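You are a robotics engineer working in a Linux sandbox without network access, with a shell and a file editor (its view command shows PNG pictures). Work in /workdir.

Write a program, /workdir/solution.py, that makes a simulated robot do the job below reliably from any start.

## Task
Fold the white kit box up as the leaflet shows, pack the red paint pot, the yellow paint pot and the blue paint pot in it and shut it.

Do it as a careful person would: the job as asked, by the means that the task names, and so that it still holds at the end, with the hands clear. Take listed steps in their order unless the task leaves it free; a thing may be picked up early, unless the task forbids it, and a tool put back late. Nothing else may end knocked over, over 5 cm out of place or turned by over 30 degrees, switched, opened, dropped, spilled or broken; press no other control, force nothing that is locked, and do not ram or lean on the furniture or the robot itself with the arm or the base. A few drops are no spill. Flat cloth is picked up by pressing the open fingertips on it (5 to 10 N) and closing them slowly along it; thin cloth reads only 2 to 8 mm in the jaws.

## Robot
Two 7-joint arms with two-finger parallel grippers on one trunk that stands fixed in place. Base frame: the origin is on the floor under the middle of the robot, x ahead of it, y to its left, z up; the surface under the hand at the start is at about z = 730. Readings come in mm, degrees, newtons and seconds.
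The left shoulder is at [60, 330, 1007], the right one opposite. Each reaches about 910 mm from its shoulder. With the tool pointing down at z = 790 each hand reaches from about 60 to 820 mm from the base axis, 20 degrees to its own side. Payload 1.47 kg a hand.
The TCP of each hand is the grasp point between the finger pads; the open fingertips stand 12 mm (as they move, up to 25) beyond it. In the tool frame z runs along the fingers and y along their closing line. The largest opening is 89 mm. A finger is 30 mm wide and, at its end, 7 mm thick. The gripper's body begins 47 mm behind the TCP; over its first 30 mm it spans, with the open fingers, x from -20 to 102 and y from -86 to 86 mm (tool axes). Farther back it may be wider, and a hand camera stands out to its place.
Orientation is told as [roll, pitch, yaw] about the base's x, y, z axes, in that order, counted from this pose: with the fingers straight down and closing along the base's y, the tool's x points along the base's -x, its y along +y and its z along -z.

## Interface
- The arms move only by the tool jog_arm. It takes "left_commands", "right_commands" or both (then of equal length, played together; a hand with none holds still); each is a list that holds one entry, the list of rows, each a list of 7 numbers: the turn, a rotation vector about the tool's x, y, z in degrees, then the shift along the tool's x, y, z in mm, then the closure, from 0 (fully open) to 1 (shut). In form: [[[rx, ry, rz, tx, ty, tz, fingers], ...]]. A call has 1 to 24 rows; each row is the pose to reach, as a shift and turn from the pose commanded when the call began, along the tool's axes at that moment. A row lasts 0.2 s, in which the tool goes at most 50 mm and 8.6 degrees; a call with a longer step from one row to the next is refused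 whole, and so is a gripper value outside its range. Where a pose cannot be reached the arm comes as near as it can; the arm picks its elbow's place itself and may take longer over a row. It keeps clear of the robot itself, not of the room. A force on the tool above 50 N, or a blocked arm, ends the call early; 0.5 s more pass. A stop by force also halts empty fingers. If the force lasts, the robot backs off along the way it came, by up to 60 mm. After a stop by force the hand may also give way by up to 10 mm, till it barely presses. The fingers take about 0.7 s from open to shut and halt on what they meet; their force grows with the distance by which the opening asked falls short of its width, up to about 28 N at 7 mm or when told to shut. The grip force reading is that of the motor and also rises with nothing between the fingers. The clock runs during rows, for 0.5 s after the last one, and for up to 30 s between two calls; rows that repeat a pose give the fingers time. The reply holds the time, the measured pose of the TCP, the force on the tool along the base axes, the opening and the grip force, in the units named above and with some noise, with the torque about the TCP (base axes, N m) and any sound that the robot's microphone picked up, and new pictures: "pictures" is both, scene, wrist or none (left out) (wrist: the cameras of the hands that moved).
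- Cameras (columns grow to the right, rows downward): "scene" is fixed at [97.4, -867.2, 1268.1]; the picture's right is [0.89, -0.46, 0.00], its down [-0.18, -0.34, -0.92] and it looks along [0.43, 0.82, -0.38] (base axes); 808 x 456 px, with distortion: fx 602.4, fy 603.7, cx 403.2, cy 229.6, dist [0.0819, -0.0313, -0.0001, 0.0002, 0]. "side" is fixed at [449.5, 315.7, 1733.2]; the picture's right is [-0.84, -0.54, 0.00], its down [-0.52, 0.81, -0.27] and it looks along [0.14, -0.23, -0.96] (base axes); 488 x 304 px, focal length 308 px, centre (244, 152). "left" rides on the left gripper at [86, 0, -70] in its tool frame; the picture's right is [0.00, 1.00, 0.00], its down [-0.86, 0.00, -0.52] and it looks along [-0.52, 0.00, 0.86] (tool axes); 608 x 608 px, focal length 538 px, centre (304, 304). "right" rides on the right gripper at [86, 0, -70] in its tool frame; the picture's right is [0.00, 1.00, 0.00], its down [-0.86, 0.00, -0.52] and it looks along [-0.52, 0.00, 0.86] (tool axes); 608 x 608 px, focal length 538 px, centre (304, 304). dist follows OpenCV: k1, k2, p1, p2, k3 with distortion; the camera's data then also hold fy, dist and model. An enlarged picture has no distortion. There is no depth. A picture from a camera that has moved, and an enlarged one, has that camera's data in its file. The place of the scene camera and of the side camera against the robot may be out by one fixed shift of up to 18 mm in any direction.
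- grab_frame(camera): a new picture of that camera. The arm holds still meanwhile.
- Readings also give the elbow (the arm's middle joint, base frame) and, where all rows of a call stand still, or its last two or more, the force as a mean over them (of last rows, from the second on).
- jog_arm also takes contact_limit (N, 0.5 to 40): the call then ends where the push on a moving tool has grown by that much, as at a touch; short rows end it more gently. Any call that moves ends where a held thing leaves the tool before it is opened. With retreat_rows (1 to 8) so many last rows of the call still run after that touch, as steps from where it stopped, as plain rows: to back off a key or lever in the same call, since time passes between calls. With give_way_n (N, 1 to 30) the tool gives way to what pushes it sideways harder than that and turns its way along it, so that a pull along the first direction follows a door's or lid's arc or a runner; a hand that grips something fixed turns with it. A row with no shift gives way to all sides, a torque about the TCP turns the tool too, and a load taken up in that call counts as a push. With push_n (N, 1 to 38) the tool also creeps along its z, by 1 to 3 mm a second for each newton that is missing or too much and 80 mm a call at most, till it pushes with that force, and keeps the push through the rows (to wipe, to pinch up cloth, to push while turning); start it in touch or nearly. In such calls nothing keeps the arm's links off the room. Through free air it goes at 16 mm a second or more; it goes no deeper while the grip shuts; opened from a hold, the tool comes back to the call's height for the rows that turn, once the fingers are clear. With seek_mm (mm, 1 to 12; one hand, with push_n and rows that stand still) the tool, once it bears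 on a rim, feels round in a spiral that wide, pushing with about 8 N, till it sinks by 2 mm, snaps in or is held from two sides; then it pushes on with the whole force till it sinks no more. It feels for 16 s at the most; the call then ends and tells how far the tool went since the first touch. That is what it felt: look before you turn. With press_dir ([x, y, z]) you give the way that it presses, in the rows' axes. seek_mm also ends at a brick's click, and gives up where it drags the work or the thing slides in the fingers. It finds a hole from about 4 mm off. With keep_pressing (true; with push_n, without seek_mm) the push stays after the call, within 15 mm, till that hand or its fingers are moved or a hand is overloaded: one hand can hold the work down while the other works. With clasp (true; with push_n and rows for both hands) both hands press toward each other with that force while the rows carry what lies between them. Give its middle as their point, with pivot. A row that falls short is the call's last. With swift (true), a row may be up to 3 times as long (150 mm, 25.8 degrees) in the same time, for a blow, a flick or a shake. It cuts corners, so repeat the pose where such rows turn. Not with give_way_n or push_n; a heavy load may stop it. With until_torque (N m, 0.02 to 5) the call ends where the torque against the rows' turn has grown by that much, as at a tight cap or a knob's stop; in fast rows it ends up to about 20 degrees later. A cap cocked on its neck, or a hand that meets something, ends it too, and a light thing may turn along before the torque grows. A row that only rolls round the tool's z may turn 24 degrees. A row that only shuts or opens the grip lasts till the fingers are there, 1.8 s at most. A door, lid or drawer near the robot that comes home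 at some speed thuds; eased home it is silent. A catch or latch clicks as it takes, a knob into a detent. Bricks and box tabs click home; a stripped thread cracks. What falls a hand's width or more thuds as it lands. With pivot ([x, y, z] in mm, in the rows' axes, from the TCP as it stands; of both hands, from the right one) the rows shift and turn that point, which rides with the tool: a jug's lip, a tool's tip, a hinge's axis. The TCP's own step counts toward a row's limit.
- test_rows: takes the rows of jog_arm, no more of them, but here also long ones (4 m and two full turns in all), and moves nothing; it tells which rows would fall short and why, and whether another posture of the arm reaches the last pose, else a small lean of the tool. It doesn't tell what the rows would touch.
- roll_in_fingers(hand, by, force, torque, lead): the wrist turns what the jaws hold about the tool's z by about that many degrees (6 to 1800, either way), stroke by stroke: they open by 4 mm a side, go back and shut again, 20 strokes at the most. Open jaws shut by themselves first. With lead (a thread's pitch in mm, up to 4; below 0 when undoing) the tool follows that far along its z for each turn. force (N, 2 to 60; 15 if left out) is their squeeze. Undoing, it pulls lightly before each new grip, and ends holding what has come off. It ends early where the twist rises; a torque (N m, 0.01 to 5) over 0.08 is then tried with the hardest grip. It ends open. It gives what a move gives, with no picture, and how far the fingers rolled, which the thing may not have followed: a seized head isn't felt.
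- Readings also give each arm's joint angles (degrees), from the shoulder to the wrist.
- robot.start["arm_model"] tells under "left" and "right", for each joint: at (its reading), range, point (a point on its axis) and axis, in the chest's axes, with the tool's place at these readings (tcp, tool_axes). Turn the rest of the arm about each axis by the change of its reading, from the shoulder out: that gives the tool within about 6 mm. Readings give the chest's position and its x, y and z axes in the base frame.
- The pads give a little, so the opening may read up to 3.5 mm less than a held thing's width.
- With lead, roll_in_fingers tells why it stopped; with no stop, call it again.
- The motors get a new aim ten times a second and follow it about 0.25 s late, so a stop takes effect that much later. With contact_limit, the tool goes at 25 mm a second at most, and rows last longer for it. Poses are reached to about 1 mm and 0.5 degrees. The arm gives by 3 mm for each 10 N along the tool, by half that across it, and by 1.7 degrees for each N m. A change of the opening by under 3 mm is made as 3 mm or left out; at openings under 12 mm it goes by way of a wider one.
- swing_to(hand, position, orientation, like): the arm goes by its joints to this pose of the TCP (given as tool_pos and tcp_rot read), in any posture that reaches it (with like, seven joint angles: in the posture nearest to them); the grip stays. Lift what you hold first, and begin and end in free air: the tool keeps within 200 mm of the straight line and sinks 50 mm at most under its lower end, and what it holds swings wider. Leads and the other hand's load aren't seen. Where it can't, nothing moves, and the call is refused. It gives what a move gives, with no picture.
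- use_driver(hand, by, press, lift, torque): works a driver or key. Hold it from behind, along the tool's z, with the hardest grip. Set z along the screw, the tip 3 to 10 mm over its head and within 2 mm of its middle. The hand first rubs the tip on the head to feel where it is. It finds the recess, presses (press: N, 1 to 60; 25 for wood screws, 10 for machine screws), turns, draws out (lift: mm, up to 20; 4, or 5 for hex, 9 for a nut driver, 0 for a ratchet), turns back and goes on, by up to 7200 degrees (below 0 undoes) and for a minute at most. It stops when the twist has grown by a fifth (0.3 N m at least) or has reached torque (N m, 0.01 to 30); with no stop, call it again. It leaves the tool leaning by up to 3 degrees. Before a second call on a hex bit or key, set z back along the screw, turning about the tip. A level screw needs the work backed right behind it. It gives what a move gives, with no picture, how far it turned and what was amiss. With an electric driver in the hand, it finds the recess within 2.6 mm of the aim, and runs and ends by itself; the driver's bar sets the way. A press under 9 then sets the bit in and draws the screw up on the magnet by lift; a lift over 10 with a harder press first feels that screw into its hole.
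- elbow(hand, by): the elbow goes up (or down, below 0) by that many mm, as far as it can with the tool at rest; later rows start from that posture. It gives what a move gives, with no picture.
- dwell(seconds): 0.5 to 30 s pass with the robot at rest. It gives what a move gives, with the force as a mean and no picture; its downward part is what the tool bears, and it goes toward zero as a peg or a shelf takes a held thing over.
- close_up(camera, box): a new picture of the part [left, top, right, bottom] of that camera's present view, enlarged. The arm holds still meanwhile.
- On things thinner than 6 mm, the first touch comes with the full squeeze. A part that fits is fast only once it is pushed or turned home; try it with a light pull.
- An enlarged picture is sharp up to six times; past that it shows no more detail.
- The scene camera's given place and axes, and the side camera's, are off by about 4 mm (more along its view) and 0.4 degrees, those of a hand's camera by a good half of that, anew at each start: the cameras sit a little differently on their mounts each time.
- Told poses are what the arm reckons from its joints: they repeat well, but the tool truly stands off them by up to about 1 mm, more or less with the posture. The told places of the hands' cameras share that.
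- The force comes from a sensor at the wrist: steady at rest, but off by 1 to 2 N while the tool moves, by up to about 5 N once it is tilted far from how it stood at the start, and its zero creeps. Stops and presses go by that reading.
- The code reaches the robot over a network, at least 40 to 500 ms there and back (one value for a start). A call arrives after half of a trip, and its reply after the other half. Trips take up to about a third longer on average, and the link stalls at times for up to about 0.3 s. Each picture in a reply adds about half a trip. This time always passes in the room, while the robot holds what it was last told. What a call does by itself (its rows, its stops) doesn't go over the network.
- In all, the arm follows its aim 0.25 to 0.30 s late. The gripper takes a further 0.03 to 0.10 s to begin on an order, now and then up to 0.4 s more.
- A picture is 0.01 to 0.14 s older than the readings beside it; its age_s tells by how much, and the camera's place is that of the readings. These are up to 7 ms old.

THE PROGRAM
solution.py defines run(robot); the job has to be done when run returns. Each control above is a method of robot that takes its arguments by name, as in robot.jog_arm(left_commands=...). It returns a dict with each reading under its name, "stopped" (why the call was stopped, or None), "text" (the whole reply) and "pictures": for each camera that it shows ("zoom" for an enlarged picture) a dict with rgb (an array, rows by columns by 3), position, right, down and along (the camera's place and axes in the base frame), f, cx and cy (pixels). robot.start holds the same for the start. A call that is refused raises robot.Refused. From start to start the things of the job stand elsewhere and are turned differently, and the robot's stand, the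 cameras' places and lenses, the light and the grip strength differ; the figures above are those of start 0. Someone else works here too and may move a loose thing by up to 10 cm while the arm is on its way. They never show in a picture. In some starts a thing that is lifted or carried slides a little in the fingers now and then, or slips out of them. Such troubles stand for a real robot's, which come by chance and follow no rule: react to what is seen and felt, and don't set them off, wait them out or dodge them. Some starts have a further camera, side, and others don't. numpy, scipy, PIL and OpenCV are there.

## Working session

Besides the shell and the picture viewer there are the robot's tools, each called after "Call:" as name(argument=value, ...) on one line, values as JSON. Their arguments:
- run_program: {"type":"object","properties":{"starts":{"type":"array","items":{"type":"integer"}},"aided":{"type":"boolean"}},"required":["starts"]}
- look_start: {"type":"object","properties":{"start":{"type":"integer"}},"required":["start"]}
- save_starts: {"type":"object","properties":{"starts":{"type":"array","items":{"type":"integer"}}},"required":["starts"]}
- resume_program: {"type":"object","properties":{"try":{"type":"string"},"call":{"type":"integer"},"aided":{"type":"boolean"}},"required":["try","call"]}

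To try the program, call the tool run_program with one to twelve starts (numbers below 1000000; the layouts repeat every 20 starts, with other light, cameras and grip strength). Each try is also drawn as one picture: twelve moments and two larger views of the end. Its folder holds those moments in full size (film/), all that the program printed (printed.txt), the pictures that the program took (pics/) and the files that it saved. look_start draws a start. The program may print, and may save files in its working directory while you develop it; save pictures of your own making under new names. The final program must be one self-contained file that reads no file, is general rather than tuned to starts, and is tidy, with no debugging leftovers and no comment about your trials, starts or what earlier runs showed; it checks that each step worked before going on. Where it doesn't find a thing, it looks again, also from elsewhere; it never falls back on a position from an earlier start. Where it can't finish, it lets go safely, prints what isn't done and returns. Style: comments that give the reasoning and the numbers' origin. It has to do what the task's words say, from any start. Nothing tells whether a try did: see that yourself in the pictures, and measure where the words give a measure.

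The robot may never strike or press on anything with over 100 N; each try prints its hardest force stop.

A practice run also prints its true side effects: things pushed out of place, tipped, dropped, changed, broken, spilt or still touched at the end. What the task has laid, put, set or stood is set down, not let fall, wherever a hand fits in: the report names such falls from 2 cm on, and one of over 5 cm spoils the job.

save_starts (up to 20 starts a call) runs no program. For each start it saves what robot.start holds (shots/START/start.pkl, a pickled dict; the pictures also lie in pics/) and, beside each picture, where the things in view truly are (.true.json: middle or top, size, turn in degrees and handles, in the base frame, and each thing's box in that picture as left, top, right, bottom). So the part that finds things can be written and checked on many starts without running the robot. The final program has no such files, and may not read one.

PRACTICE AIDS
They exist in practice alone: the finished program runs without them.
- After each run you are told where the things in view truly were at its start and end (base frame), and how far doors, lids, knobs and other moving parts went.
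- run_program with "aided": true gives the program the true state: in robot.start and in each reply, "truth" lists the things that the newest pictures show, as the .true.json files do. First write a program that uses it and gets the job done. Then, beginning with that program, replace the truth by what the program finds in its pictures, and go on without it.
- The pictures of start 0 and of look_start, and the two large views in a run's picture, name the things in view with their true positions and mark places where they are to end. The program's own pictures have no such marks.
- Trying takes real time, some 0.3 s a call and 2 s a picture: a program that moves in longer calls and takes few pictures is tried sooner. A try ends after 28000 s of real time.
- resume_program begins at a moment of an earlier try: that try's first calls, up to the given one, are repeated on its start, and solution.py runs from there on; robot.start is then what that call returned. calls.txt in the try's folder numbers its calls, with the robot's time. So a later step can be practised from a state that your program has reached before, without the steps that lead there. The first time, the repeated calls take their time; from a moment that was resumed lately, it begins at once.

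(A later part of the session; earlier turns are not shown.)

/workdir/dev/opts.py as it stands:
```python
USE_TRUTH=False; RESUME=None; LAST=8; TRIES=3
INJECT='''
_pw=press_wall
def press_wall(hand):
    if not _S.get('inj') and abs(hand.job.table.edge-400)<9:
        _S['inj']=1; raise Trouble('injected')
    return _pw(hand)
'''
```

```bash
cd /workdir && cat dev/p3_steps.py | tail -n +421; cat dev/h.py
```

```text
    hand.go([(middle + 30.0 * UP, place.tool(180, 0, -20), 20.0), (middle + 28.0 * UP, place.tool(180, 0, -45), 20.0),
             (middle + 22.0 * UP, place.tool(180, 0, -45), 18.0)], 10, settle=1)


def press_wall(hand):
    """Press the wall top flat with the edge of the palm. Returns the clicks heard.

    With the hand leaning 45 degrees along the wall, the palm meets the top when the tips are 21 mm up."""
    free, clicks = hand.force() * [1, 1, 0], 0
    hand.unloaded = hand.aim()
    for newtons in (8.0, 14.0, 20.0, 25.0, 29.0, 32.0, 35.0, 37.0):     # the tabs take about 27 N
        hand.shift(-hand.give() @ (newtons * UP - (hand.force() - free)), 3, settle=2)
        clicks += hand.job.reply["text"].count("click")
    clicks += hand.job.call("dwell", seconds=8.0)["text"].count("click")
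    spot, hand.unloaded = hand.unloaded, None
    hand.go([(spot + 1.0 * UP, hand.axes, hand.width)], 5, settle=1)
    unpinch(hand)
    return clicks


def fold_front(job):
    """Raise the front wall, roll its inner wall over the ears and click the tabs into their slots."""
    side = -job.box.side
    square_sides(job, hold(job, side, 0, -50, 30.0, (0, 0.6)))
    place = job.place(side)
    job.unsure = {"front wall": 50.0, "wall top": 35.0, "inner wall": 75.0}     # should the tabs not take
    roll_over(place, flat=job.box.angles["front wall"] < 25.0)
    # One full squeeze brings the tabs over their slots. The pads stick, so after it they only guide.
    place.worker.grip(0.0)
    place.worker.grip(7.0)
    if press_wall(place.worker) < 2:
        raise Trouble("the front wall's tabs have not clicked home")
    job.box = job.box.bent({"wall top": 87.0, "inner wall": 93.0, "near front ear": 90.0, "far front ear": 90.0})
    job.unsure = {"front wall": 90.0, "near side": 89.0, "far side": 89.0}
    watch(place)
    look(job, place.worker)
    if job.box.angles["front wall"] < 82.0:
        raise Trouble("the front wall does not stay up")
    release(place.holder)


# ---------------------------------------------------------------------------------------- the pots

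# In the box, clear of each other, of the fingers, and of where the wings and the flap come down.
# The last three are spares, for when a pot has come down elsewhere.
POT_SPOTS = ((47, 28), (-47, 28), (0, -22), (50, -22), (-50, -22), (0, 30))
POT_GRIP = 6.0                                  # the fingertips' height over a pot's bottom


def find_pots(job, colours=POTS):
    """Look over the table for these pots, from other spots too if one is hidden."""
    found = {}
    for side, spot in ((-1, None), (-1, (640.0, -260.0)), (-1, (500.0, 30.0)), (1, None)):
        if spot:
            overlook(job, 1)
        found.update(overlook(job, side, spot).pots())
        if all(colour in found for colour in colours):
            return job.pots.update(found)
    raise Trouble("a paint pot is not to be seen")


def pot_tool(job, hand, spot):
    """Camera toward the shoulder: a lean for reach is then about the closing line, and the pads
    stay upright on the pot. In the box, the fingers close along the nearest wall."""
    out, (u, v) = spot - hand.shoulder, np.abs(job.box.local(spot))
    yaw = hand.side * max(hand.side * np.degrees(np.arctan2(out[1], out[0])) + 12.0, -10.0)
    if u < SIDE_U and v < WALL_V:
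        yaw = job.box.yaw + (90.0 * hand.side if WALL_V - v < SIDE_U - u else 0.0)
    return hand.lean_to_reach([spot + 10.0 * UP, spot + 100.0 * UP], turn(UP, yaw) @ DOWN_POSE)


def pot_grip(spot, axes):
    return spot + UP * (POT_GRIP + HALF_WIDE * abs(axes[2, 0]) + POT_RADIUS * abs(axes[2, 1]))


def holds_pot(hand):
    return 2 * POT_RADIUS - 7.0 < hand.read("width") < 2 * POT_RADIUS + 5.0 and hand.width < 2 * POT_RADIUS - 7.0


def hover_over(job, hand, colour):
    """Bring the hand over a pot, and see from there that the pot has not been moved meanwhile."""
    for _ in range(4):
        pot = job.pots[colour]
        hand.travel(pot + 95.0 * UP, pot_tool(job, hand, pot), OPENING)
        seen = Picture(hand).pots()
        job.pots.update(seen)
        if colour not in seen:
            find_pots(job, [colour])
        elif np.linalg.norm(seen[colour] - pot) < 12.0:
            return
    raise Trouble(f"the {colour} pot does not stay in its place")


def pick_pot(job, hand, colour):
    grip = pot_grip(job.pots[colour] + CARD * UP, hand.axes)
    hand.go([(grip + 55.0 * UP, hand.axes, 66.0)], 15)
    if hand.go([(grip, hand.axes, 66.0)], touch=5.0):
        raise Trouble(f"the fingers have met something over the {colour} pot")
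    hand.grip(30.0, to_carry=True)
    if not holds_pot(hand):
        raise Trouble(f"the fingers have missed the {colour} pot")


def set_down(hand, spot):
    """Lower the pot until it stands, since it may have slid in the fingers, and only then let go."""
    grip = pot_grip(spot, hand.axes)
    hand.go([(grip + (hand.aim() - grip)[2] * UP, hand.axes, hand.width)])
    if not holds_pot(hand):
        raise Trouble("the pot has slipped from the fingers")
    if hand.go([(grip - 5.0 * UP, hand.axes, hand.width)], touch=4.0) and hand.tip()[2] > grip[2] + 22.0:
        raise Trouble("something is under the pot")
    hand.go([(hand.tip() + 0.5 * UP, hand.axes, hand.width)])
    hand.grip(58.0)
    hand.shift(85.0 * UP)
    hand.grip(OPENING)


def pot_hand(job, colour):
    return job.hands["right" if job.pots[colour][1] < 280.0 else "left"]


def work_area(job):
    """On the plan: where the blank and the low parts of the hands have still to pass."""
    box, (for_walls, for_lid) = job.box, stations(job)

    def strip(at, half, v, to_v):
        return cells(at.points([(half, v), (half, to_v), (-half, to_v), (-half, v)]))

    outlines = []
    if box.angles["front wall"] < 80.0:
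        outlines += [cells(slab.reshape(-1, 3)) for at in way_to(box, for_walls) for slab in at.slabs()]
        box = box.moved(for_walls, 0.0)
        outlines += [strip(box, 160, -160, 160), strip(box, 90, -300, 0)]       # the roll-over's knuckles
    for at in way_to(box, for_lid):
        outlines += [strip(at, 110, -110, 350), strip(at, 140, 140, 300)]
    outlines += [strip(at, 180, 240, 290), strip(at, 20, 300, 390)]             # the fingers round the lid
    return fill(PLAN.shape[:2], outlines)


def clear_way(job):
    """Set aside the pots that stand in the way of the folding."""
    for _ in range(7):
        overlook(job, 1)
        find_pots(job)
        from_work = clearance(1 - work_area(job))
        in_way = [colour for colour, pot in job.pots.items() if not in_box(job, pot)
                  and from_work[tuple(np.round(cells(pot)[::-1]).astype(int))] < POT_RADIUS + 10.0]
        if not in_way:
            return
        colour = in_way[0]
        hand = pot_hand(job, colour)
        # The nearest spot within easy reach that has room for the fingers all round.
        room = np.minimum(from_work, clearance(job.table.bare))
        for other in set(POTS) - {colour}:
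            room = np.minimum(room, np.linalg.norm(PLAN - job.pots[other], axis=2) - POT_RADIUS - 10.0)
        reach = np.linalg.norm((PLAN - hand.shoulder)[..., :2], axis=2)
        cost = (np.linalg.norm(PLAN - job.pots[colour], axis=2) + 50.0 * np.maximum(55.0 - room, 0.0)
                + 5.0 * np.maximum(reach - 680.0, 0.0) + 5.0 * np.maximum(300.0 - reach, 0.0))
        spot = PLAN[np.unravel_index(cost.argmin(), cost.shape)]
        hover_over(job, hand, colour)
        pick_pot(job, hand, colour)
        hand.shift((POT_HIGH + 10.0) * UP, 20)
        axes = pot_tool(job, hand, spot)
        hand.go([(pot_grip(spot, axes) + (POT_HIGH + 10.0) * UP, axes, hand.width)])
        set_down(hand, spot)
    raise Trouble("there is no room for the pots")


def in_box(job, pot):
    """Whether a pot stands where the wings (5 mm in from the sides) and the flap will miss it."""
    u, v = job.box.local(pot)
    return job.box.angles["front wall"] > 80.0 and abs(u) < 60.0 and -38.0 < v < 52.0


def free_spot(job, colour):
    """The first spot in the box with room for a pot and for the fingers before and behind it."""
    others = np.array([job.box.local(job.pots[other]) for other in POTS if other != colour])

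    def room(spot):
        across, along = np.abs(others - spot).T
        return min(np.hypot(across, np.maximum(along - 20.0, 0.0)).min(), 2 * POT_RADIUS + 4.0)

    return max(POT_SPOTS, key=room)


def pack(job, colour):
    """Set a pot into the box and see it stand there."""
    hand = pot_hand(job, colour)
    watch(job.place(-hand.side), from_afar=True)
    hover_over(job, hand, colour)
    if in_box(job, job.pots[colour]):
        return
    pick_pot(job, hand, colour)
    over, spot = WALL_HIGH + 20.0, [free_spot(job, colour)]     # the front wall is 58 mm high, and a pot may slide
    hand.shift(over * UP, 20)
    for _ in range(3):
        goal = job.box.points(spot)[0] + CARD * UP
        axes = hand.lean_to_reach([goal, goal + 100.0 * UP], turn(UP, job.box.yaw) @ DOWN_POSE)
        hand.go([(pot_grip(goal, axes) + over * UP, axes, hand.width)], 45.0)
        if look(job, job.place(-hand.side).worker) < 6.0:
            break
    set_down(hand, job.box.points(spot)[0] + CARD * UP)
    seen = Picture(hand).pots()
    job.pots.update(seen)
    if colour not in seen or not in_box(job, seen[colour]):
        raise Trouble(f"the {colour} pot does not stand in the box")


def count_pots(job):
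    """See all three pots in the box at once, before the lid hides them."""
    place = job.place(job.box.side)
    for _ in range(3):
        watch(job.place(-place.side), from_afar=True)
        watch(place)
        look(job, place.worker)
        seen = Picture(place.worker).pots()
        missing = [colour for colour in POTS if colour not in seen or not in_box(job, seen[colour])]
        if not missing:
            return
        find_pots(job, missing)
        pack(job, missing[0])
    raise Trouble(f"the {missing[0]} pot is not in the box")


# ----------------------------------------------------------------------------------------- the lid

def on_lid(wall, lid, r, flap=0.0, s=0.0):
    """(v, z) of a point on the outside of the lid, r from its crease, or s on along its flap,
    and the outward normal there; wall, lid and flap are the three creases' angles."""
    point = np.array([WALL_V, CARD / 2])
    for length, t in ((WALL_HIGH, wall), (r, wall + lid), (s, wall + lid + flap)):
        point = point + length * np.array([cos(t), sin(t)])
    normal = np.array([sin(t), -cos(t)])
    return point + CARD / 2 * normal, normal


def upper_finger(place, point, normal, lean, width, bias=0.0):
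    """The pose at which the upper finger of a hand that leans along v touches that point."""
    up = np.array([-np.sign(lean) * cos(lean), abs(sin(lean))])
    pad = point if up @ normal > 0 else point - HALF_THICK * up
    return place.point(0, *(pad - up * width / 2)) + bias, place.tool(180, lean, -2), width


def raise_lid(job):
    """Break the lid's two creases, so that it stays off the table and a hand can get under it.

    One hand tips the box by its front wall, the other slips under the lid and carries it over."""
    place = pinch_front(job)
    hand, holder, job.unsure = place.worker, place.holder, {"back wall": 37.0, "lid": 12.0}
    wedge, level = place.tool(180, 37, -2), (holder.aim(), holder.axes, 0.0)
    hand.travel(place.point(0, 365, 100), wedge, 0.0)
    hand.go([(place.point(0, 365, 10), wedge, 0.0)])
    pivot, tip = place.point(0, -WALL_V - CARD / 2), turn(place.u, 9.0 * place.side)
    holder.go([(pivot + tip @ (level[0] - pivot), tip @ level[1], 0.0)], 2, settle=1)
    hand.go([(place.point(0, 305, 10), wedge, 0.0), (place.point(0, 285, 35), wedge, 0.0)], 20)
    holder.go([level], 2, settle=1)

    def under(wall, lid):
        return upper_finger(place, *on_lid(wall, lid, 143.0), 37, 0.0)

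    hand.go([under(wall, 0) for wall in range(20, 91, 10)] + [under(90, lid) for lid in (10, 20, 30, 36)], 20, settle=1)
    hand.go([under(90, 20)] + [under(wall, 0) for wall in (90, 75, 60, 45, 30)] + [(place.point(0, 310, 110), wedge, 0.0)])
    hand.go([(place.point(0, 370, 130), wedge, 0.0)])
    holder.grip(18.0)
    holder.shift(-9.0 * UP, 5, settle=1)
    press_wall(holder)                          # each pinch has squeezed the wall top up by 3 degrees
    watch(place, from_afar=True)
    look(job, hand)
    if job.box.angles["back wall"] + job.box.angles["lid"] < 30.0:
        raise Trouble("the lid has not come up")


def shut_lid(job):
    """One hand brings the lid over; the other backs the front wall and tucks the flap in."""
    side = job.box.side
    if job.box.angles["back wall"] + job.box.angles["lid"] < 30.0:
        raise_lid(job)

    def before_wall(at, v, z):
        return upper_finger(at, np.array([v, z]), np.array([-1.0, 0.0]), -52, 40.0)

    place = approach(job, side, lambda at: before_wall(at, -125, 130), from_afar=True)
    hand, tucker, job.unsure = place.worker, place.holder, {"back wall": 88.0, "lid": 93.0}
    job.box = job.box.bent({"back wall": 55.0, "lid": 56.0, "flap": 70.0})      # should the lid spring back
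    backing = before_wall(place, -88.5, 46)
    tucker.go([before_wall(place, -120, 46), backing], 25)

    # Open by 62 mm, the upper finger carries the lid while the lower one backs the back wall.
    def astride(wall, lid, r, lean=31.0, newtons=0.0):
        return upper_finger(place, *on_lid(wall, lid, r), lean, 62.0, -newtons * hand.give() @ UP)

    def bearing(lid, newtons):
        run = on_lid(90, lid, 57.0)[0] - [88.3, 47.0]       # from the lower finger on the back wall
        return astride(90, lid, 57.0, np.degrees(np.arctan2(run[1], -run[0])), newtons)

    def tuck(lid, flap, s, newtons):
        point, normal = on_lid(90, lid, LID_LONG, flap, s)
        return upper_finger(place, point, normal, -52, 40.0, -newtons * tucker.give() @ place.axes @ [0, *normal])

    first = astride(25, 10, 130)
    hand.travel(first[0] + 70.0 * place.v + 30.0 * UP, first[1], 62.0)
    hand.go([first] + [astride(wall, 15, 130) for wall in (35, 50, 60, 70, 80, 90)]
            + [astride(90, lid, r) for lid, r in ((25, 125), (35, 115), (45, 95), (53, 75), (60, 60), (66, 57))], 15, settle=1)
    # Bent to 110 degrees, the flap's edge clears the double wall; its push then draws the lid down.
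    tucker.go([before_wall(place, -125, 50), before_wall(place, -130, 110), tuck(66, 45, 32, 0)], 20, settle=1)
    for part in (((66, 58, 32, 0), (66, 70, 32, 2)), ((66, 80, 31, 3.5), (67, 90, 30, 5)),
                 ((68, 100, 29, 5.5), (69, 110, 28, 6)), ((73, 110, 28, 6), (76, 110, 28, 6), (77.5, 109, 27.5, 6))):
        tucker.go([tuck(*point) for point in part], 6, settle=1)
    hand.go([bearing(72, 3.0), bearing(79, 3.0)], 5, settle=1)
    tucker.shift(-20.0 * place.v, 5, settle=1)
    tucker.go([before_wall(place, -110, 46), backing], 12)
    hand.go([bearing(83, 4.0), bearing(87, 5.0), bearing(91, 6.0), bearing(92, 10.0)], 3, settle=1)
    job.call("dwell", seconds=12.0)             # the lid's crease relaxes while it is held
    hand.shift(10.0 * UP + 3.0 * place.v, 3)
    hand.shift(60.0 * UP, 20)
    tucker.shift(-40.0 * place.v + 30.0 * UP)
    watch(place, from_afar=True)
    # Seen slantwise from a corner, a lid that has risen stands out against the table.
    tucker.face(place.point(0, 0, 30), job.place(-side).tool(45, 48, -12), 360.0)
    look(job, tucker)
    if job.box.angles["back wall"] + job.box.angles["lid"] < 175.0:
        raise Trouble("the lid does not stay down")


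# ----------------------------------------------------------------------------------------- the job

def raise_arms(job):
    """Start both arms from one posture, elbow up and the last joint mid-range."""
    for side in (1, -1):
        place = Place(job, (500.0, 330.0 if side > 0 else -200.0), 0.0, side)
        rotation = Rotation.from_matrix(place.tool(90, SIGHT_SLANT) @ DOWN_POSE).as_euler("xyz", degrees=True)
        job.call("swing_to", hand=place.worker.name, position=place.point(0, 0, 450).tolist(),
                 orientation=rotation.tolist(), like=[0.0, 0.0, 0.0, 90.0, 0.0, 80.0, -90.0])
        place.worker.sync()


def survey(job):
    """Find the blank, the pots and the table's bounds, and learn how the cameras sit."""
    pictures = [overlook(job, 1), overlook(job, -1)]
    job.box = find_blank(pictures)
    calibrate(job, pictures)
    find_pots(job)
    job.table = TableTop(pictures, job.box, job.pots)


def calibrate(job, pictures):
    """A camera's error turns with the hand and the blank does not: two yaws tell them apart."""
    pictures = list(pictures)
    for side in (1, -1):
        place = job.place(side)
        watch(place)
        pictures.append(Picture(place.worker))
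        place.worker.face(place.point(0, 92), place.tool(180, 12, -SIGHT_SLANT), 400.0)
        pictures.append(Picture(place.worker))
        overlook(job, side)
    job.box = fit_mounts(pictures, job.box)


def let_go(job):
    """Take all load off, set a held pot back where it was, and lift the hands clear, the holding one last."""
    for hand in sorted(job.hands.values(), key=lambda hand: (hand.unloaded is not None, -hand.width)):
        try:
            hand.unpress()
            if holds_pot(hand):
                hand.travel(hand.aim() + 30.0 * UP, hand.axes, hand.width)
                set_down(hand, min(job.pots.values(), key=lambda pot: np.linalg.norm(pot - hand.aim())))
            if hand.aim()[2] < TABLE + 85.0 and hand.read("width") > 1.5:
                unpinch(hand, max(hand.width, 50.0))
            elif hand.aim()[2] < TABLE + 85.0:
                hand.shift(-70.0 * hand.axes[:, 2], 10)
        except Trouble as trouble:
            print(f"While letting go, {trouble}.")


def pinch_side(job):
    return pinch(job, -1, (-98, 0, 20), (270,), 0.5)


def at_station(station, step, *arguments):
    """The step, done with the box at that station; if it stands elsewhere, it is slid there."""
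    def placed(job):
        centre = stations(job)[station]
        if job.box.distance(job.box.moved(centre, 0.0)) > 30.0:
            clear_way(job)
            slide(job, (pinch_side, pinch_front)[station], centre)
        step(job, *arguments)
    return placed


STEPS = [
    ("bring the arms up", raise_arms),
    ("find the things", survey),
    ("clear the way", clear_way),
    ("fold up the near side", lambda job: fold_flap(job, "near side")),
    ("fold up the far side", at_station(0, fold_flap, "far side")),
    ("fold in the back ears", at_station(0, fold_ears, "back")),
    ("fold in the front ears", at_station(0, fold_ears, "front")),
    ("keep the way clear", clear_way),
    ("fold and lock the front wall", at_station(0, fold_front)),
    ("fold up the lid's flap", at_station(1, fold_flap, "flap")),
    ("fold up the far wing", at_station(1, fold_flap, "far wing")),
    ("fold up the near wing", at_station(1, fold_flap, "near wing")),
    *((f"pack the {colour} pot", lambda job, colour=colour: pack(job, colour)) for colour in POTS),
    ("count the pots", count_pots),
    ("shut the lid", at_station(1, shut_lid)),
]


def run(robot):
    job = Job(robot)
    for number, (what, step) in enumerate(STEPS):
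        for _ in range(3):
            try:
                step(job)
                break
            except Trouble as trouble:
                print(f"Could not {what}: {trouble}.")
                let_go(job)
        else:
            print("Not done: " + ", ".join(what for what, _ in STEPS[number:]) + ".")
            return
    print("The box is folded, packed and shut.")


# ======================= test harness (not part of the program) =======================
import sys as _sys, pickle as _pk, os as _os, time as _time
np.set_printoptions(suppress=True,precision=1,linewidth=200)
_log=open('log.txt','w'); _views=open('views.pkl','wb'); _S=dict(calls=0,truth={},job=None,fresh=set())
def log(*a): print(*[round(float(x),1) if isinstance(x,float) else x for x in a],file=_log,flush=True)
def _who():
    f=_sys._getframe(2); out=[]
    while f and len(out)<2:
        n=f.f_code.co_name
        if n not in('shift','grip','travel','_go','<lambda>','run','face'): out.append(n)
        f=f.f_back
    return '<'.join(out)
class _Robot:
    def __init__(s,r): s._r=r; s.start=dict(r.start); s.Refused=r.Refused
    def __getattr__(s,k):
        def f(**a):
            r=getattr(s._r,k)(**a); _S['calls']+=1; _S['last']=r
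            if r.get('truth'): _S['truth'].update({t['name']:t for t in r['truth']}); _S['fresh']={t['name'] for t in r['truth']}
            if k not in('grab_frame','close_up'):
                for l in r['text'].split('\n'):
                    h=l.split(':')[0]
                    if not (h in ('time','chest position','chest axes') or h.startswith(('left_','right_')) or 'joints allow' in h or 'as much as was asked' in l or 'of its own' in l): log('  NOTE',l[:200],*([r['left_wrist_force'],r['right_wrist_force']] if l.startswith('stopped') else []))
            return r
        return f
_SPH=np.array([(0,0,10,16),(0,0,-20,20),(0,25,-42,26),(0,-25,-42,26),(0,15,-72,38),(0,-15,-72,38),(-10,0,-105,48),(0,0,-150,48),(0,0,-200,50),(0,0,-247,55),(95,0,-80,30),(70,0,-110,16),(48,0,-130,16)],float)
_go0=Hand.go
def _go(s,way,step=30.0,settle=0,touch=None):
    o=[h for h in s.job.hands.values() if h is not s][0]; op,oa=o.measured(); Q=op+_SPH[:,:3]@oa.T
    best=min((np.linalg.norm((p+_SPH[:,:3]@a.T)[:,None]-Q[None],axis=2)-_SPH[:,3][:,None]-_SPH[:,3][None]).min() for p,a,w in s.spread(way,step))
    try: return _go0(s,way,step,settle,touch)
    finally:
        b=s.job.box; t=s.tip()-TABLE*UP
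        if b is not None: P=s.job.place(b.side); t=P.axes.T@(s.tip()-P.origin)
        log(f" {_S['calls']} {s.name[0]} {_who()}",t,'F',s.force(),'w',float(s.read('width')),'q',s.read('joint angles').round().astype(int)[[3,5,6]],f'CLOSE {best:.0f}' if best<20 else '',*([_S['truth'].get('white kit box '+k,{}).get('now') for k in('wall top','inner wall')] if 'press_wall' in _who() else []))
Hand.go=_go
_SHORT={'near side':'NS','far side':'FS','near back ear':'NBE','far back ear':'FBE','near front ear':'NFE','far front ear':'FFE','front wall':'FW','wall top':'WT','inner wall':'IW','back wall':'BW','lid':'LID','near wing':'NW','far wing':'FWG','flap':'LF'}
def _show(b): return f"({b.centre[0]:.1f},{b.centre[1]:.1f},{b.yaw:.1f}) "+' '.join(f'{v}={b.angles[k]:.0f}' for k,v in _SHORT.items() if abs(b.angles[k])>0.6)
def _tname(k,side): return 'white kit box '+k.replace('near','left' if side>0 else 'right').replace('far','right' if side>0 else 'left').replace('wing','lid wing').replace('flap','lid flap')
def _true_box(before=None):
    T=_S['truth']
    if 'white kit box' not in T: return None
    b=T['white kit box']; yaw=b['yaw']; side=1 if abs(yaw)<90 else -1; yaw=(yaw+90)%180-90
    A=dict(before.angles) if before else dict.fromkeys(PANELS,0.0)
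    for k in _SHORT:
        n=k.replace('near','left' if side>0 else 'right').replace('far','right' if side>0 else 'left').replace('wing','lid wing').replace('flap','lid flap')
        if 'white kit box '+n in _S['fresh']: A[k]=float(T['white kit box '+n]['now'])
    P=[T['white kit box '+k].get('pivot') for k in('front wall','back wall','lid') if 'white kit box '+k in _S['fresh'] and (k!='lid' or abs(A['back wall'])<1)]
    if len(P)>1:
        d=(np.array(P[-1])-P[0])*side; y2=np.degrees(np.arctan2(-d[0],d[1]))
        if np.hypot(*d[:2])>150: yaw=float(np.clip(y2,yaw-0.5,yaw+0.5))
    return Box(b['centre'][:2],yaw,side,A)
_pic0=Picture.__init__
def _pic(s,hand):
    _pic0(s,hand); job=hand.job; d=dict(_S['last']['pictures'][hand.name]); d['rgb']=cv2.imencode('.png',np.asarray(d['rgb']))[1]
    t=_true_box(job.box); b=job.box; f=_sys._getframe(1)
    pack_=lambda b:None if b is None else (b.centre,b.yaw,b.side,b.angles)
    _pk.dump(dict(call=_S['calls'],hand=hand.name,who=_who(),data=d,reply={k:v for k,v in job.reply.items() if k not in('pictures','truth')},width={n:h.width for n,h in job.hands.items()},true=pack_(t),prior=pack_(b),bent=dict(job.unsure),mount=hand.mount.copy(),pots={c:_S['truth'][c+' paint pot']['centre'] for c in POTS if c+' paint pot' in _S['fresh']},step=_S.get('step')),_views); _views.flush()
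Picture.__init__=_pic
_fit0=fit_box
def fit_box(picture,before,unsure):
    t0=_time.process_time(); f=_fit0(picture,before,unsure); t=_true_box(before)
    if f is None: log('LOOK',_S['calls'],'NONE', 'TRUE '+_show(t) if t else ''); return None
    if t is None: log('LOOK',_S['calls'],_show(f)); return f
    bad=np.linalg.norm(f.centre-t.centre)>3.5 or abs(f.yaw-t.yaw)>1.3 or any(abs(f.angles[k]-t.angles[k])>6 for k in unsure if k in _SHORT and _tname(k,t.side) in _S['fresh'])
    log('LOOK',_S['calls'],_show(t),'err',f.centre-t.centre,round(f.yaw-t.yaw,1),*[f'{_SHORT[k]}:{f.angles[k]:.0f}' for k in unsure if k in _SHORT],'MISFIT' if bad else '')
    return t if bad and USE_TRUTH else f
def _wrap(n,what,step):
    def f(job):
        _S['step']=what; log('STEP',n,what,'call',_S['calls'],'t',job.reply['time'])
        try: return step(job)
        except Trouble as e: log('TROUBLE',e); raise
    return f
exec(open('/workdir/dev/opts.py').read())
STEPS=[(w,_wrap(n,w,s)) for n,(w,s) in enumerate(STEPS)]
_run0=run
def run(robot):
    r=_Robot(robot)
    base=_pk.load(open('/workdir/shots/0/start.pkl','rb'))
    for k in('arm_model','chest position'): r.start.setdefault(k,base[k])
    job=Job(r); first=0
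    if RESUME:
        old,first=RESUME; st=_pk.load(open(f'/workdir/runs/{old}/state{first}.pkl','rb'))
        job.box=Box(*st['box']); job.pots=st['pots']; job.unsure=st.get('unsure',{}); job.table=TableTop.__new__(TableTop); job.table.__dict__.update(st['table']); _S['calls']=st['calls']
        for n,h in job.hands.items(): h.__dict__.update(st['hands'][n])
        job.reply=st['reply']
    for n,(what,step) in list(enumerate(STEPS))[first:LAST+1]:
        if job.table: _pk.dump(dict(box=(job.box.centre,job.box.yaw,job.box.side,job.box.angles),pots=job.pots,unsure=job.unsure,table=job.table.__dict__,calls=_S['calls'],reply={k:v for k,v in job.reply.items() if k not in('pictures','truth')},hands={k:{a:v for a,v in h.__dict__.items() if a!='job'} for k,h in job.hands.items()}),open(f'state{n}.pkl','wb'))
        for k in range(TRIES):
            try: step(job); break
            except Trouble as e:
                print(f'Could not {what}: {e}.')
                if k<TRIES-1: let_go(job)
        else:
            log('FAILED',what); return
        if n==1: log('TABLE',job.table.edge,job.table.back,stations(job),job.pots,[h.mount for h in job.hands.values()])
    log('DONE t',job.reply['time'])
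if 'INJECT' in globals(): exec(INJECT)
```

```bash
cd /workdir; grep -n -A70 "STEP 8" runs/040_start15/log.txt | cut -c1-190 | head -150
```

```text
149:STEP 8 fold and lock the front wall call 166 t 339.9
150- 167 r watch<approach [   0.5 -141.1  283.5] F [ 0.  -1.4  0.2] w 88.8 q [103  59 -86] 
151- 168 l approach<hold [ 0.4 58.2 85.7] F [ 0.  -0.2  0. ] w 0.0 q [131  47 -34] 
152-LOOK 169 (514.0,189.0,2.0) NS=77 FS=74 NBE=86 FBE=87 NFE=85 FFE=91 err [ 0.5 -0.2] -0.1 
153- 170 l hold<fold_front [ 0.3 46.9 10.4] F [ 0.2 -0.3 -0.1] w 0.0 q [130  39 -44] 
154- 171 l press<hold [ 0.5 47.1  4.8] F [-0.2 -0.5  2.3] w 0.0 q [130  39 -45] 
155- 172 l press<hold [ 0.3 47.1  3.3] F [ 1.8  3.4 27.2] w 0.0 q [130  38 -47] 
156-LOOK 173 (514.0,189.0,2.0) NS=77 FS=74 NBE=86 FBE=87 NFE=85 FFE=91 err [ 0.8 -0.2] -0.0 
157- 174 r square_sides<fold_front [-139.7  -38.8   94. ] F [ 0.5 -0.9  0. ] w 0.0 q [102  54  39] 
158- 175 r square_sides<fold_front [-138.9  -38.3   39.4] F [ 0.4 -1.   0.4] w 0.0 q [102  49  36] 
159- 176 r square_sides<fold_front [-112.3  -38.6   39.3] F [-3.4 -1.7  1.4] w 0.0 q [98 51 34] 
160- 177 r square_sides<fold_front [-124.9  -38.6   94.2] F [ 0.2 -0.7  0. ] w 0.0 q [99 55 38] 
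161- 178 r square_sides<fold_front [148.7 -38.5  95.5] F [-0.1 -1.6  0.4] w 0.0 q [71 37 16] 
162- 179 r square_sides<fold_front [149.5 -39.2  40.3] F [-0.1 -1.3 -0.1] w 0.0 q [70 32 14] 
163- 180 r square_sides<fold_front [120.  -39.2  40.3] F [ 0.6 -1.4 -0.1] w 0.0 q [80 28 13] 
164- 181 r square_sides<fold_front [134.8 -39.4  94.5] F [ 0.5 -1.1 -0.1] w 0.0 q [76 34 16] 
165- 182 r watch<square_sides [   0.7 -141.3  283.4] F [-0.2 -1.6 -0.1] w 88.8 q [104  56 -84] 
166-LOOK 183 (514.0,189.0,2.0) NS=84 FS=83 NBE=86 FBE=87 NFE=85 FFE=91 err [ 0.1 -0.3] -0.1 NS:84 FS:83 
167- 184 r feel_floor<prise_front [   1.6 -174.    91.7] F [ 0.5 -0.6  0.3] w 0.0 q [101  52 -61] 
168- 185 r lower<feel_floor [   2.3 -173.1   10. ] F [ 0.1 -1.3 -0.2] w 0.0 q [102  42 -63] 
169- 186 r lower<feel_floor [   1.8 -173.1    3.2] F [-1.1 -2.8  5. ] w 0.0 q [103  41 -63] 
170- 187 r feel_floor<prise_front [   1.9 -220.4   11.2] F [ 0.4 -0.6  0.2] w 0.0 q [110  39 -67] 
171- 188 r lower<load [   2.2 -219.9    8.5] F [ 0.9 -0.9 -0.1] w 0.0 q [110  39 -67] 
172- 189 r lower<load [   2.1 -220.2    0.9] F [ 0.5 -1.3  0. ] w 0.0 q [110  38 -67] 
173- 190 r load<prise_front [   2.2 -212.7    0.4] F [ 0.2 -4.6  2. ] w 0.0 q [108  38 -66] 
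174- 191 r load<prise_front [   2.1 -212.6    0.5] F [ 2.  -9.8  0.6] w 0.0 q [108  39 -65] 
175- 192 r prise_front<roll_over [   0.7 -183.2   49.3] F [ 4.3 -8.   6.3] w 0.0 q [105  45 -61] 
176- 193 r prise_front<roll_over [   1.3 -226.2   61.1] F [ 0.4 -1.1 -0.2] w 0.0 q [110  44 -66] 
177- 194 r roll_over<fold_front [  37.4 -213.3    7.7] F [ 0.  -1.5  0.2] w 0.0 q [109  44 -36] 
178- 195 r roll_over<fold_front [  36.6 -175.9   33.1] F [ 0.3 -3.5 -0.5] w 0.0 q [108  43 -29] 
179- 196 r roll_over<fold_front [ 37.2 -67.3  53.6] F [-0.8 -3.8  3.7] w 55.2 q [ 96  40 -16] 
180- 197 r roll_over<fold_front [ 37.9 -68.6  47.2] F [-6.2 -3.8 20. ] w 35.7 q [72 61 26] 
181-TROUBLE the inner wall does not go down
182- 198 r unpinch<let_go [ 37.3 -75.7  30. ] F [ 1.7 -0.2  2.4] w 50.4 q [73 59 26] 
183- 199 r unpinch<let_go [ 36.1 -77.9  99.9] F [ 0.7 -1.1  0. ] w 50.0 q [71 67 27] 
184- 200 r unpinch<let_go [ 36.6 -77.5 100. ] F [ 1.  -1.3 -0.2] w 50.0 q [70 67 27] 
185- 201 l unpress<let_go [ 1.1 47.9 18.6] F [ 0.  -0.2  0.1] w 0.0 q [131  40 -43] 
186- 202 l let_go<<module> [-1.3 83.5 78.8] F [ 0.1 -0.4  0. ] w 0.0 q [131  48 -37] 
187:STEP 8 fold and lock the front wall call 202 t 412.8
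188- 203 r watch<approach [   1.5 -141.7  283.4] F [ 0.2 -1.8 -0.1] w 88.4 q [104  56 -85] 
189- 204 l approach<hold [ 0.5 57.6 85.4] F [ 0.1 -0.4  0.1] w 0.0 q [131  47 -34] 
190-LOOK 205 (512.0,189.0,1.5) NS=84 FS=83 NBE=86 FBE=87 NFE=85 FFE=89 FW=49 WT=10 IW=59 err [ 0.5 -0.8] 0.2 FW:44 WT:48 IW:26 MISFIT
191- 206 l hold<fold_front [ 0.5 47.1 11.2] F [ 0.  -0.3  0.2] w 0.0 q [131  39 -44] 
192- 207 l press<hold [ 0.4 46.9  4.9] F [-0.7 -0.1  2. ] w 0.0 q [130  38 -45] 
193- 208 l press<hold [ 0.4 47.2  3.4] F [ 1.7  3.4 27.5] w 0.0 q [131  38 -47] 
194-LOOK 209 (512.0,189.0,1.8) NS=84 FS=83 NBE=86 FBE=87 NFE=85 FFE=89 FW=49 WT=10 IW=59 err [ 0.5 -0.8] -0.1 
195-LOOK 210 (512.0,189.0,1.8) NS=84 FS=83 NBE=86 FBE=87 NFE=85 FFE=89 FW=49 WT=10 IW=59 err [ 0.5 -0.8] -0.1 
196- 211 r roll_over<fold_front [ 37.4 -56.7  56.7] F [ 0.9 -4.5  1.4] w 86.3 q [ 94  42 -15] 
197- 212 r roll_over<fold_front [ 36.4 -71.5  27.4] F [1.7 3.6 0.1] w 50.4 q [74 59 23] 
198- 213 r roll_over<fold_front [ 38.4 -80.9  26.7] F [ 3.5 -1.1  3.9] w 50.0 q [110   4  41] 
199- 214 r fold_front<placed [ 38.  -80.8  27. ] F [ 2.4 -1.5  4.6] w 50.0 q [110   5  42] 
200- 215 r fold_front<placed [ 38.3 -80.7  26.5] F [ 2.2 -0.5  3.5] w 49.6 q [110   5  42] 
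201-TROUBLE injected
202-  NOTE stops so far: 1, the hardest at 54 N
203-  NOTE stopped in row 3 (left hand): the force on the tool passed its limit at 54 N (the readings are from after the stop); the commanded pose is now the measured one [-1.6, 1.0, 3.0] [2
204- 216 r let_go<<module> [ 36.3 -80.5  52.3] F [ 2.7 -3.5  0.4] w 50.8 q [110   9  42] 
205-  NOTE stops so far: 1, the hardest at 54 N
206- 217 l unpress<let_go [ 0.4 50.4 17.3] F [-0.1 -0.3  0.1] w 0.0 q [130  41 -45] 
207-  NOTE stops so far: 1, the hardest at 54 N
208- 218 l let_go<<module> [-0.6 87.3 77.3] F [ 0.1 -0.1 -0.1] w 0.0 q [130  49 -40] 
209:STEP 8 fold and lock the front wall call 218 t 445.2
210-  NOTE heard: thud, thud
211-  NOTE stops so far: 1, the hardest at 54 N
212- 219 r watch<approach [  -1.2 -138.4  282.8] F [-0.4 -1.7 -0.3] w 88.4 q [104  57 -85] 
213-  NOTE stops so far: 1, the hardest at 54 N
214- 220 l approach<hold [ 0.  60.1 84.6] F [-0.1 -0.5  0. ] w 0.0 q [132  46 -35] 
215-LOOK 221 NONE TRUE (578.0,158.0,-84.0) NS=84 FS=83 NBE=85 FBE=87 NFE=85 FFE=90 FW=44 WT=48 IW=26
216-  NOTE stops so far: 1, the hardest at 54 N
217- 222 r look<approach [  -1.1 -172.8  451.6] F [ 0.3 -1.7 -0.2] w 88.4 q [ 87  77 -77] 
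218-LOOK 223 NONE TRUE (578.0,158.0,-84.0) NS=84 FS=83 NBE=85 FBE=87 NFE=85 FFE=90 FW=44 WT=48 IW=26
219-TROUBLE the box is not to be seen
220-FAILED fold and lock the front wall
```

```bash
cd /workdir && cat dev/p2_sight.py | head -120; ls runs | tail -40
```

```text
# ---------------------------------------------------------------------------------------- the box

# The blank as measured in pictures, from the middle of its base: u across, v toward the lid.
CARD = 2.7
SIDE_U, WALL_V, EAR_V = 96.5, 86.5, 83.2        # creases of the sides, of the two walls, of the ears
WALL_HIGH, WALL_TOP, INNER_WALL = 53.1, 7.0, 51.4
WING_U, LID_LONG = 91.9, 163.7
LID_V = WALL_V + WALL_HIGH
FLAP_V = LID_V + LID_LONG
SIGNS = {"near": -1, "far": 1}                  # along u, as the robot sees the box


def blank_panels():
    """name: (parent, a point on its crease, the way it points when flat, its flat outline)."""
    def across(half, v, to_half, to_v):
        return [(half, v), (to_half, to_v), (-to_half, to_v), (-half, v)]

    top_v, inner_v = -LID_V, -LID_V - WALL_TOP
    edge_v = inner_v - INNER_WALL
    panels = {
        "base": (None, (0, 0), (0, 1), across(SIDE_U, -WALL_V, SIDE_U, WALL_V)),
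        "front wall": ("base", (0, -WALL_V), (0, -1), across(97, -WALL_V, 97, top_v)),
        "wall top": ("front wall", (0, top_v), (0, -1), across(95, top_v, 93, inner_v)),
        "inner wall": ("wall top", (0, inner_v), (0, -1), across(93, inner_v, 90, edge_v)),
        "back wall": ("base", (0, WALL_V), (0, 1), across(96, WALL_V, 96, LID_V)),
        "lid": ("back wall", (0, LID_V), (0, 1), across(WING_U, LID_V, WING_U, FLAP_V)),
        "flap": ("lid", (0, FLAP_V), (0, 1), across(86.5, FLAP_V, 75, 349)),
    }
    ear = np.array([(99.5, EAR_V), (147.5, EAR_V), (147.5, 124), (137.3, 143.5), (99.5, 143.5)])
    wing = np.array([(WING_U, 146.5), (100.7, 148.7), (109, 153.7), (118, 163.3), (127.3, 177.7),
                     (136.5, 195.3), (136.5, 279.5), (WING_U, 297.3)])
    side = np.array([(SIDE_U, -EAR_V), (149.5, -EAR_V), (149.5, EAR_V), (SIDE_U, EAR_V)])
    tab = np.array([(35, edge_v), (70, edge_v), (68, -201), (37, -201)])
    for which, sign in SIGNS.items():
        panels[f"{which} side"] = ("base", (sign * SIDE_U, 0), (sign, 0), side * [sign, 1])
        panels[f"{which} back ear"] = (f"{which} side", (0, EAR_V), (0, 1), ear * [sign, 1])
        panels[f"{which} front ear"] = (f"{which} side", (0, -EAR_V), (0, -1), ear * [sign, -1])
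        panels[f"{which} wing"] = ("lid", (sign * WING_U, 0), (sign, 0), wing * [sign, 1])
        panels[f"{which} tab"] = ("inner wall", (0, edge_v), (0, -1), tab * [sign, 1])
    return panels


PANELS = blank_panels()


class Box:
    """Where the box stands and how far each crease is folded. The lid lies toward y * side."""

    def __init__(self, centre, yaw, side, angles=None):
        self.centre, self.yaw, self.side = np.array(centre, float), float(yaw), side
        self.angles = dict(angles or dict.fromkeys(PANELS, 0.0))

    def moved(self, centre, yaw):
        return Box(centre, yaw, self.side, self.angles)

    def bent(self, angles):
        return Box(self.centre, self.yaw, self.side, {**self.angles, **angles})

    def points(self, flat):
        """Points (u, v) of the box's frame on the table."""
        flat = np.asarray(flat, float) * [1, self.side]
        return np.c_[self.centre + flat @ turn(UP, self.yaw)[:2, :2].T, np.full(len(flat), TABLE)]

    def local(self, point):
        return (point[:2] - self.centre) @ turn(UP, self.yaw)[:2, :2] * [1, self.side]

    def slabs(self):
        """Each panel's corners in space: those of its lower face, then those of its upper."""
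        frames = {None: (turn(UP, self.yaw) @ np.diag([1.0, self.side, 1.0]), np.append(self.centre, TABLE))}
        slabs = []
        for name, (parent, crease, out, outline) in PANELS.items():
            rotation, offset = frames[parent]
            fold, pivot = turn((out[1], -out[0], 0), self.angles[name]), np.append(crease, CARD / 2)
            frames[name] = rotation, offset = rotation @ fold, offset + rotation @ (pivot - fold @ pivot)
            slabs.append(np.array([[(u, v, z) for u, v in outline] for z in (0.0, CARD)]) @ rotation.T + offset)
        return slabs

    def distance(self, other):
        """How far the box has gone, a degree counting as 3 mm: that is what it moves the flaps."""
        return np.linalg.norm(self.centre - other.centre) + 3.0 * abs(self.yaw - other.yaw)


# ------------------------------------------------------------------------------------------- sight

CELL = 3.0                                      # the plan of the table: rows run along x, columns along y
PLAN = np.stack(np.meshgrid(np.arange(150.0, 990.0, CELL), np.arange(-570.0, 750.0, CELL), TABLE,
                            indexing="ij"), axis=-1)[:, :, 0]
POT_RADIUS, POT_HIGH = 23.0, 29.0
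POTS = ("red", "yellow", "blue")
# Balls (x, y, z, radius in tool axes) that cover a hand from its palm to its wrist, and its camera.
HAND_BALLS = [(0, 28, -45, 36), (0, -28, -45, 36), (0, 0, -80, 58), (-10, 0, -115, 58), (0, 0, -160, 60),
              (0, 0, -205, 62), (0, 0, -250, 70), (92, 0, -80, 38), (70, 0, -110, 26), (48, 0, -130, 26)]
ARM_RADIUS = 85.0                               # covers the forearm and the upper arm


def cells(points):
    """Column and row on the plan."""
    return ((np.asarray(points)[..., :2] - PLAN[0, 0, :2]) / CELL)[..., ::-1]


def fill(shape, outlines):
    """A mask of the convex hulls of these sets of (column, row)."""
    mask = np.zeros(shape, np.uint8)
    for outline in outlines:
        cv2.fillConvexPoly(mask, cv2.convexHull(np.round(outline * 16).astype(np.int32)), 1, shift=4)
    return mask


def clearance(free):
    """For each cell of the plan, how far it is from the nearest that is not free."""
    return CELL * cv2.distanceTransform(free.astype(np.uint8), cv2.DIST_L2, 5)


class Picture:
    """What a hand's camera sees now, and which pixels the robot itself hides."""

    def __init__(self, hand):
        data = hand.job.robot.grab_frame(camera=hand.name)["pictures"][hand.name]
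        self.hand, self.rgb = hand, np.asarray(data["rgb"], np.float32)
        self.position = np.array(data["position"], float)
035_start10
035_start13
035_start16
035_start3
035_start6
035_start8
036_start13
036_start16
036_start6
036_start8
037_start16
037_start6
037_start8
038_start0
038_start10
038_start12
038_start13
038_start16
038_start17
038_start3
038_start8
039_start1
039_start11
039_start14
039_start15
039_start16
039_start18
039_start19
039_start2
039_start4
039_start5
039_start7
039_start9
040_start0
040_start1
040_start14
040_start15
040_start18
040_start2
040_start4
```

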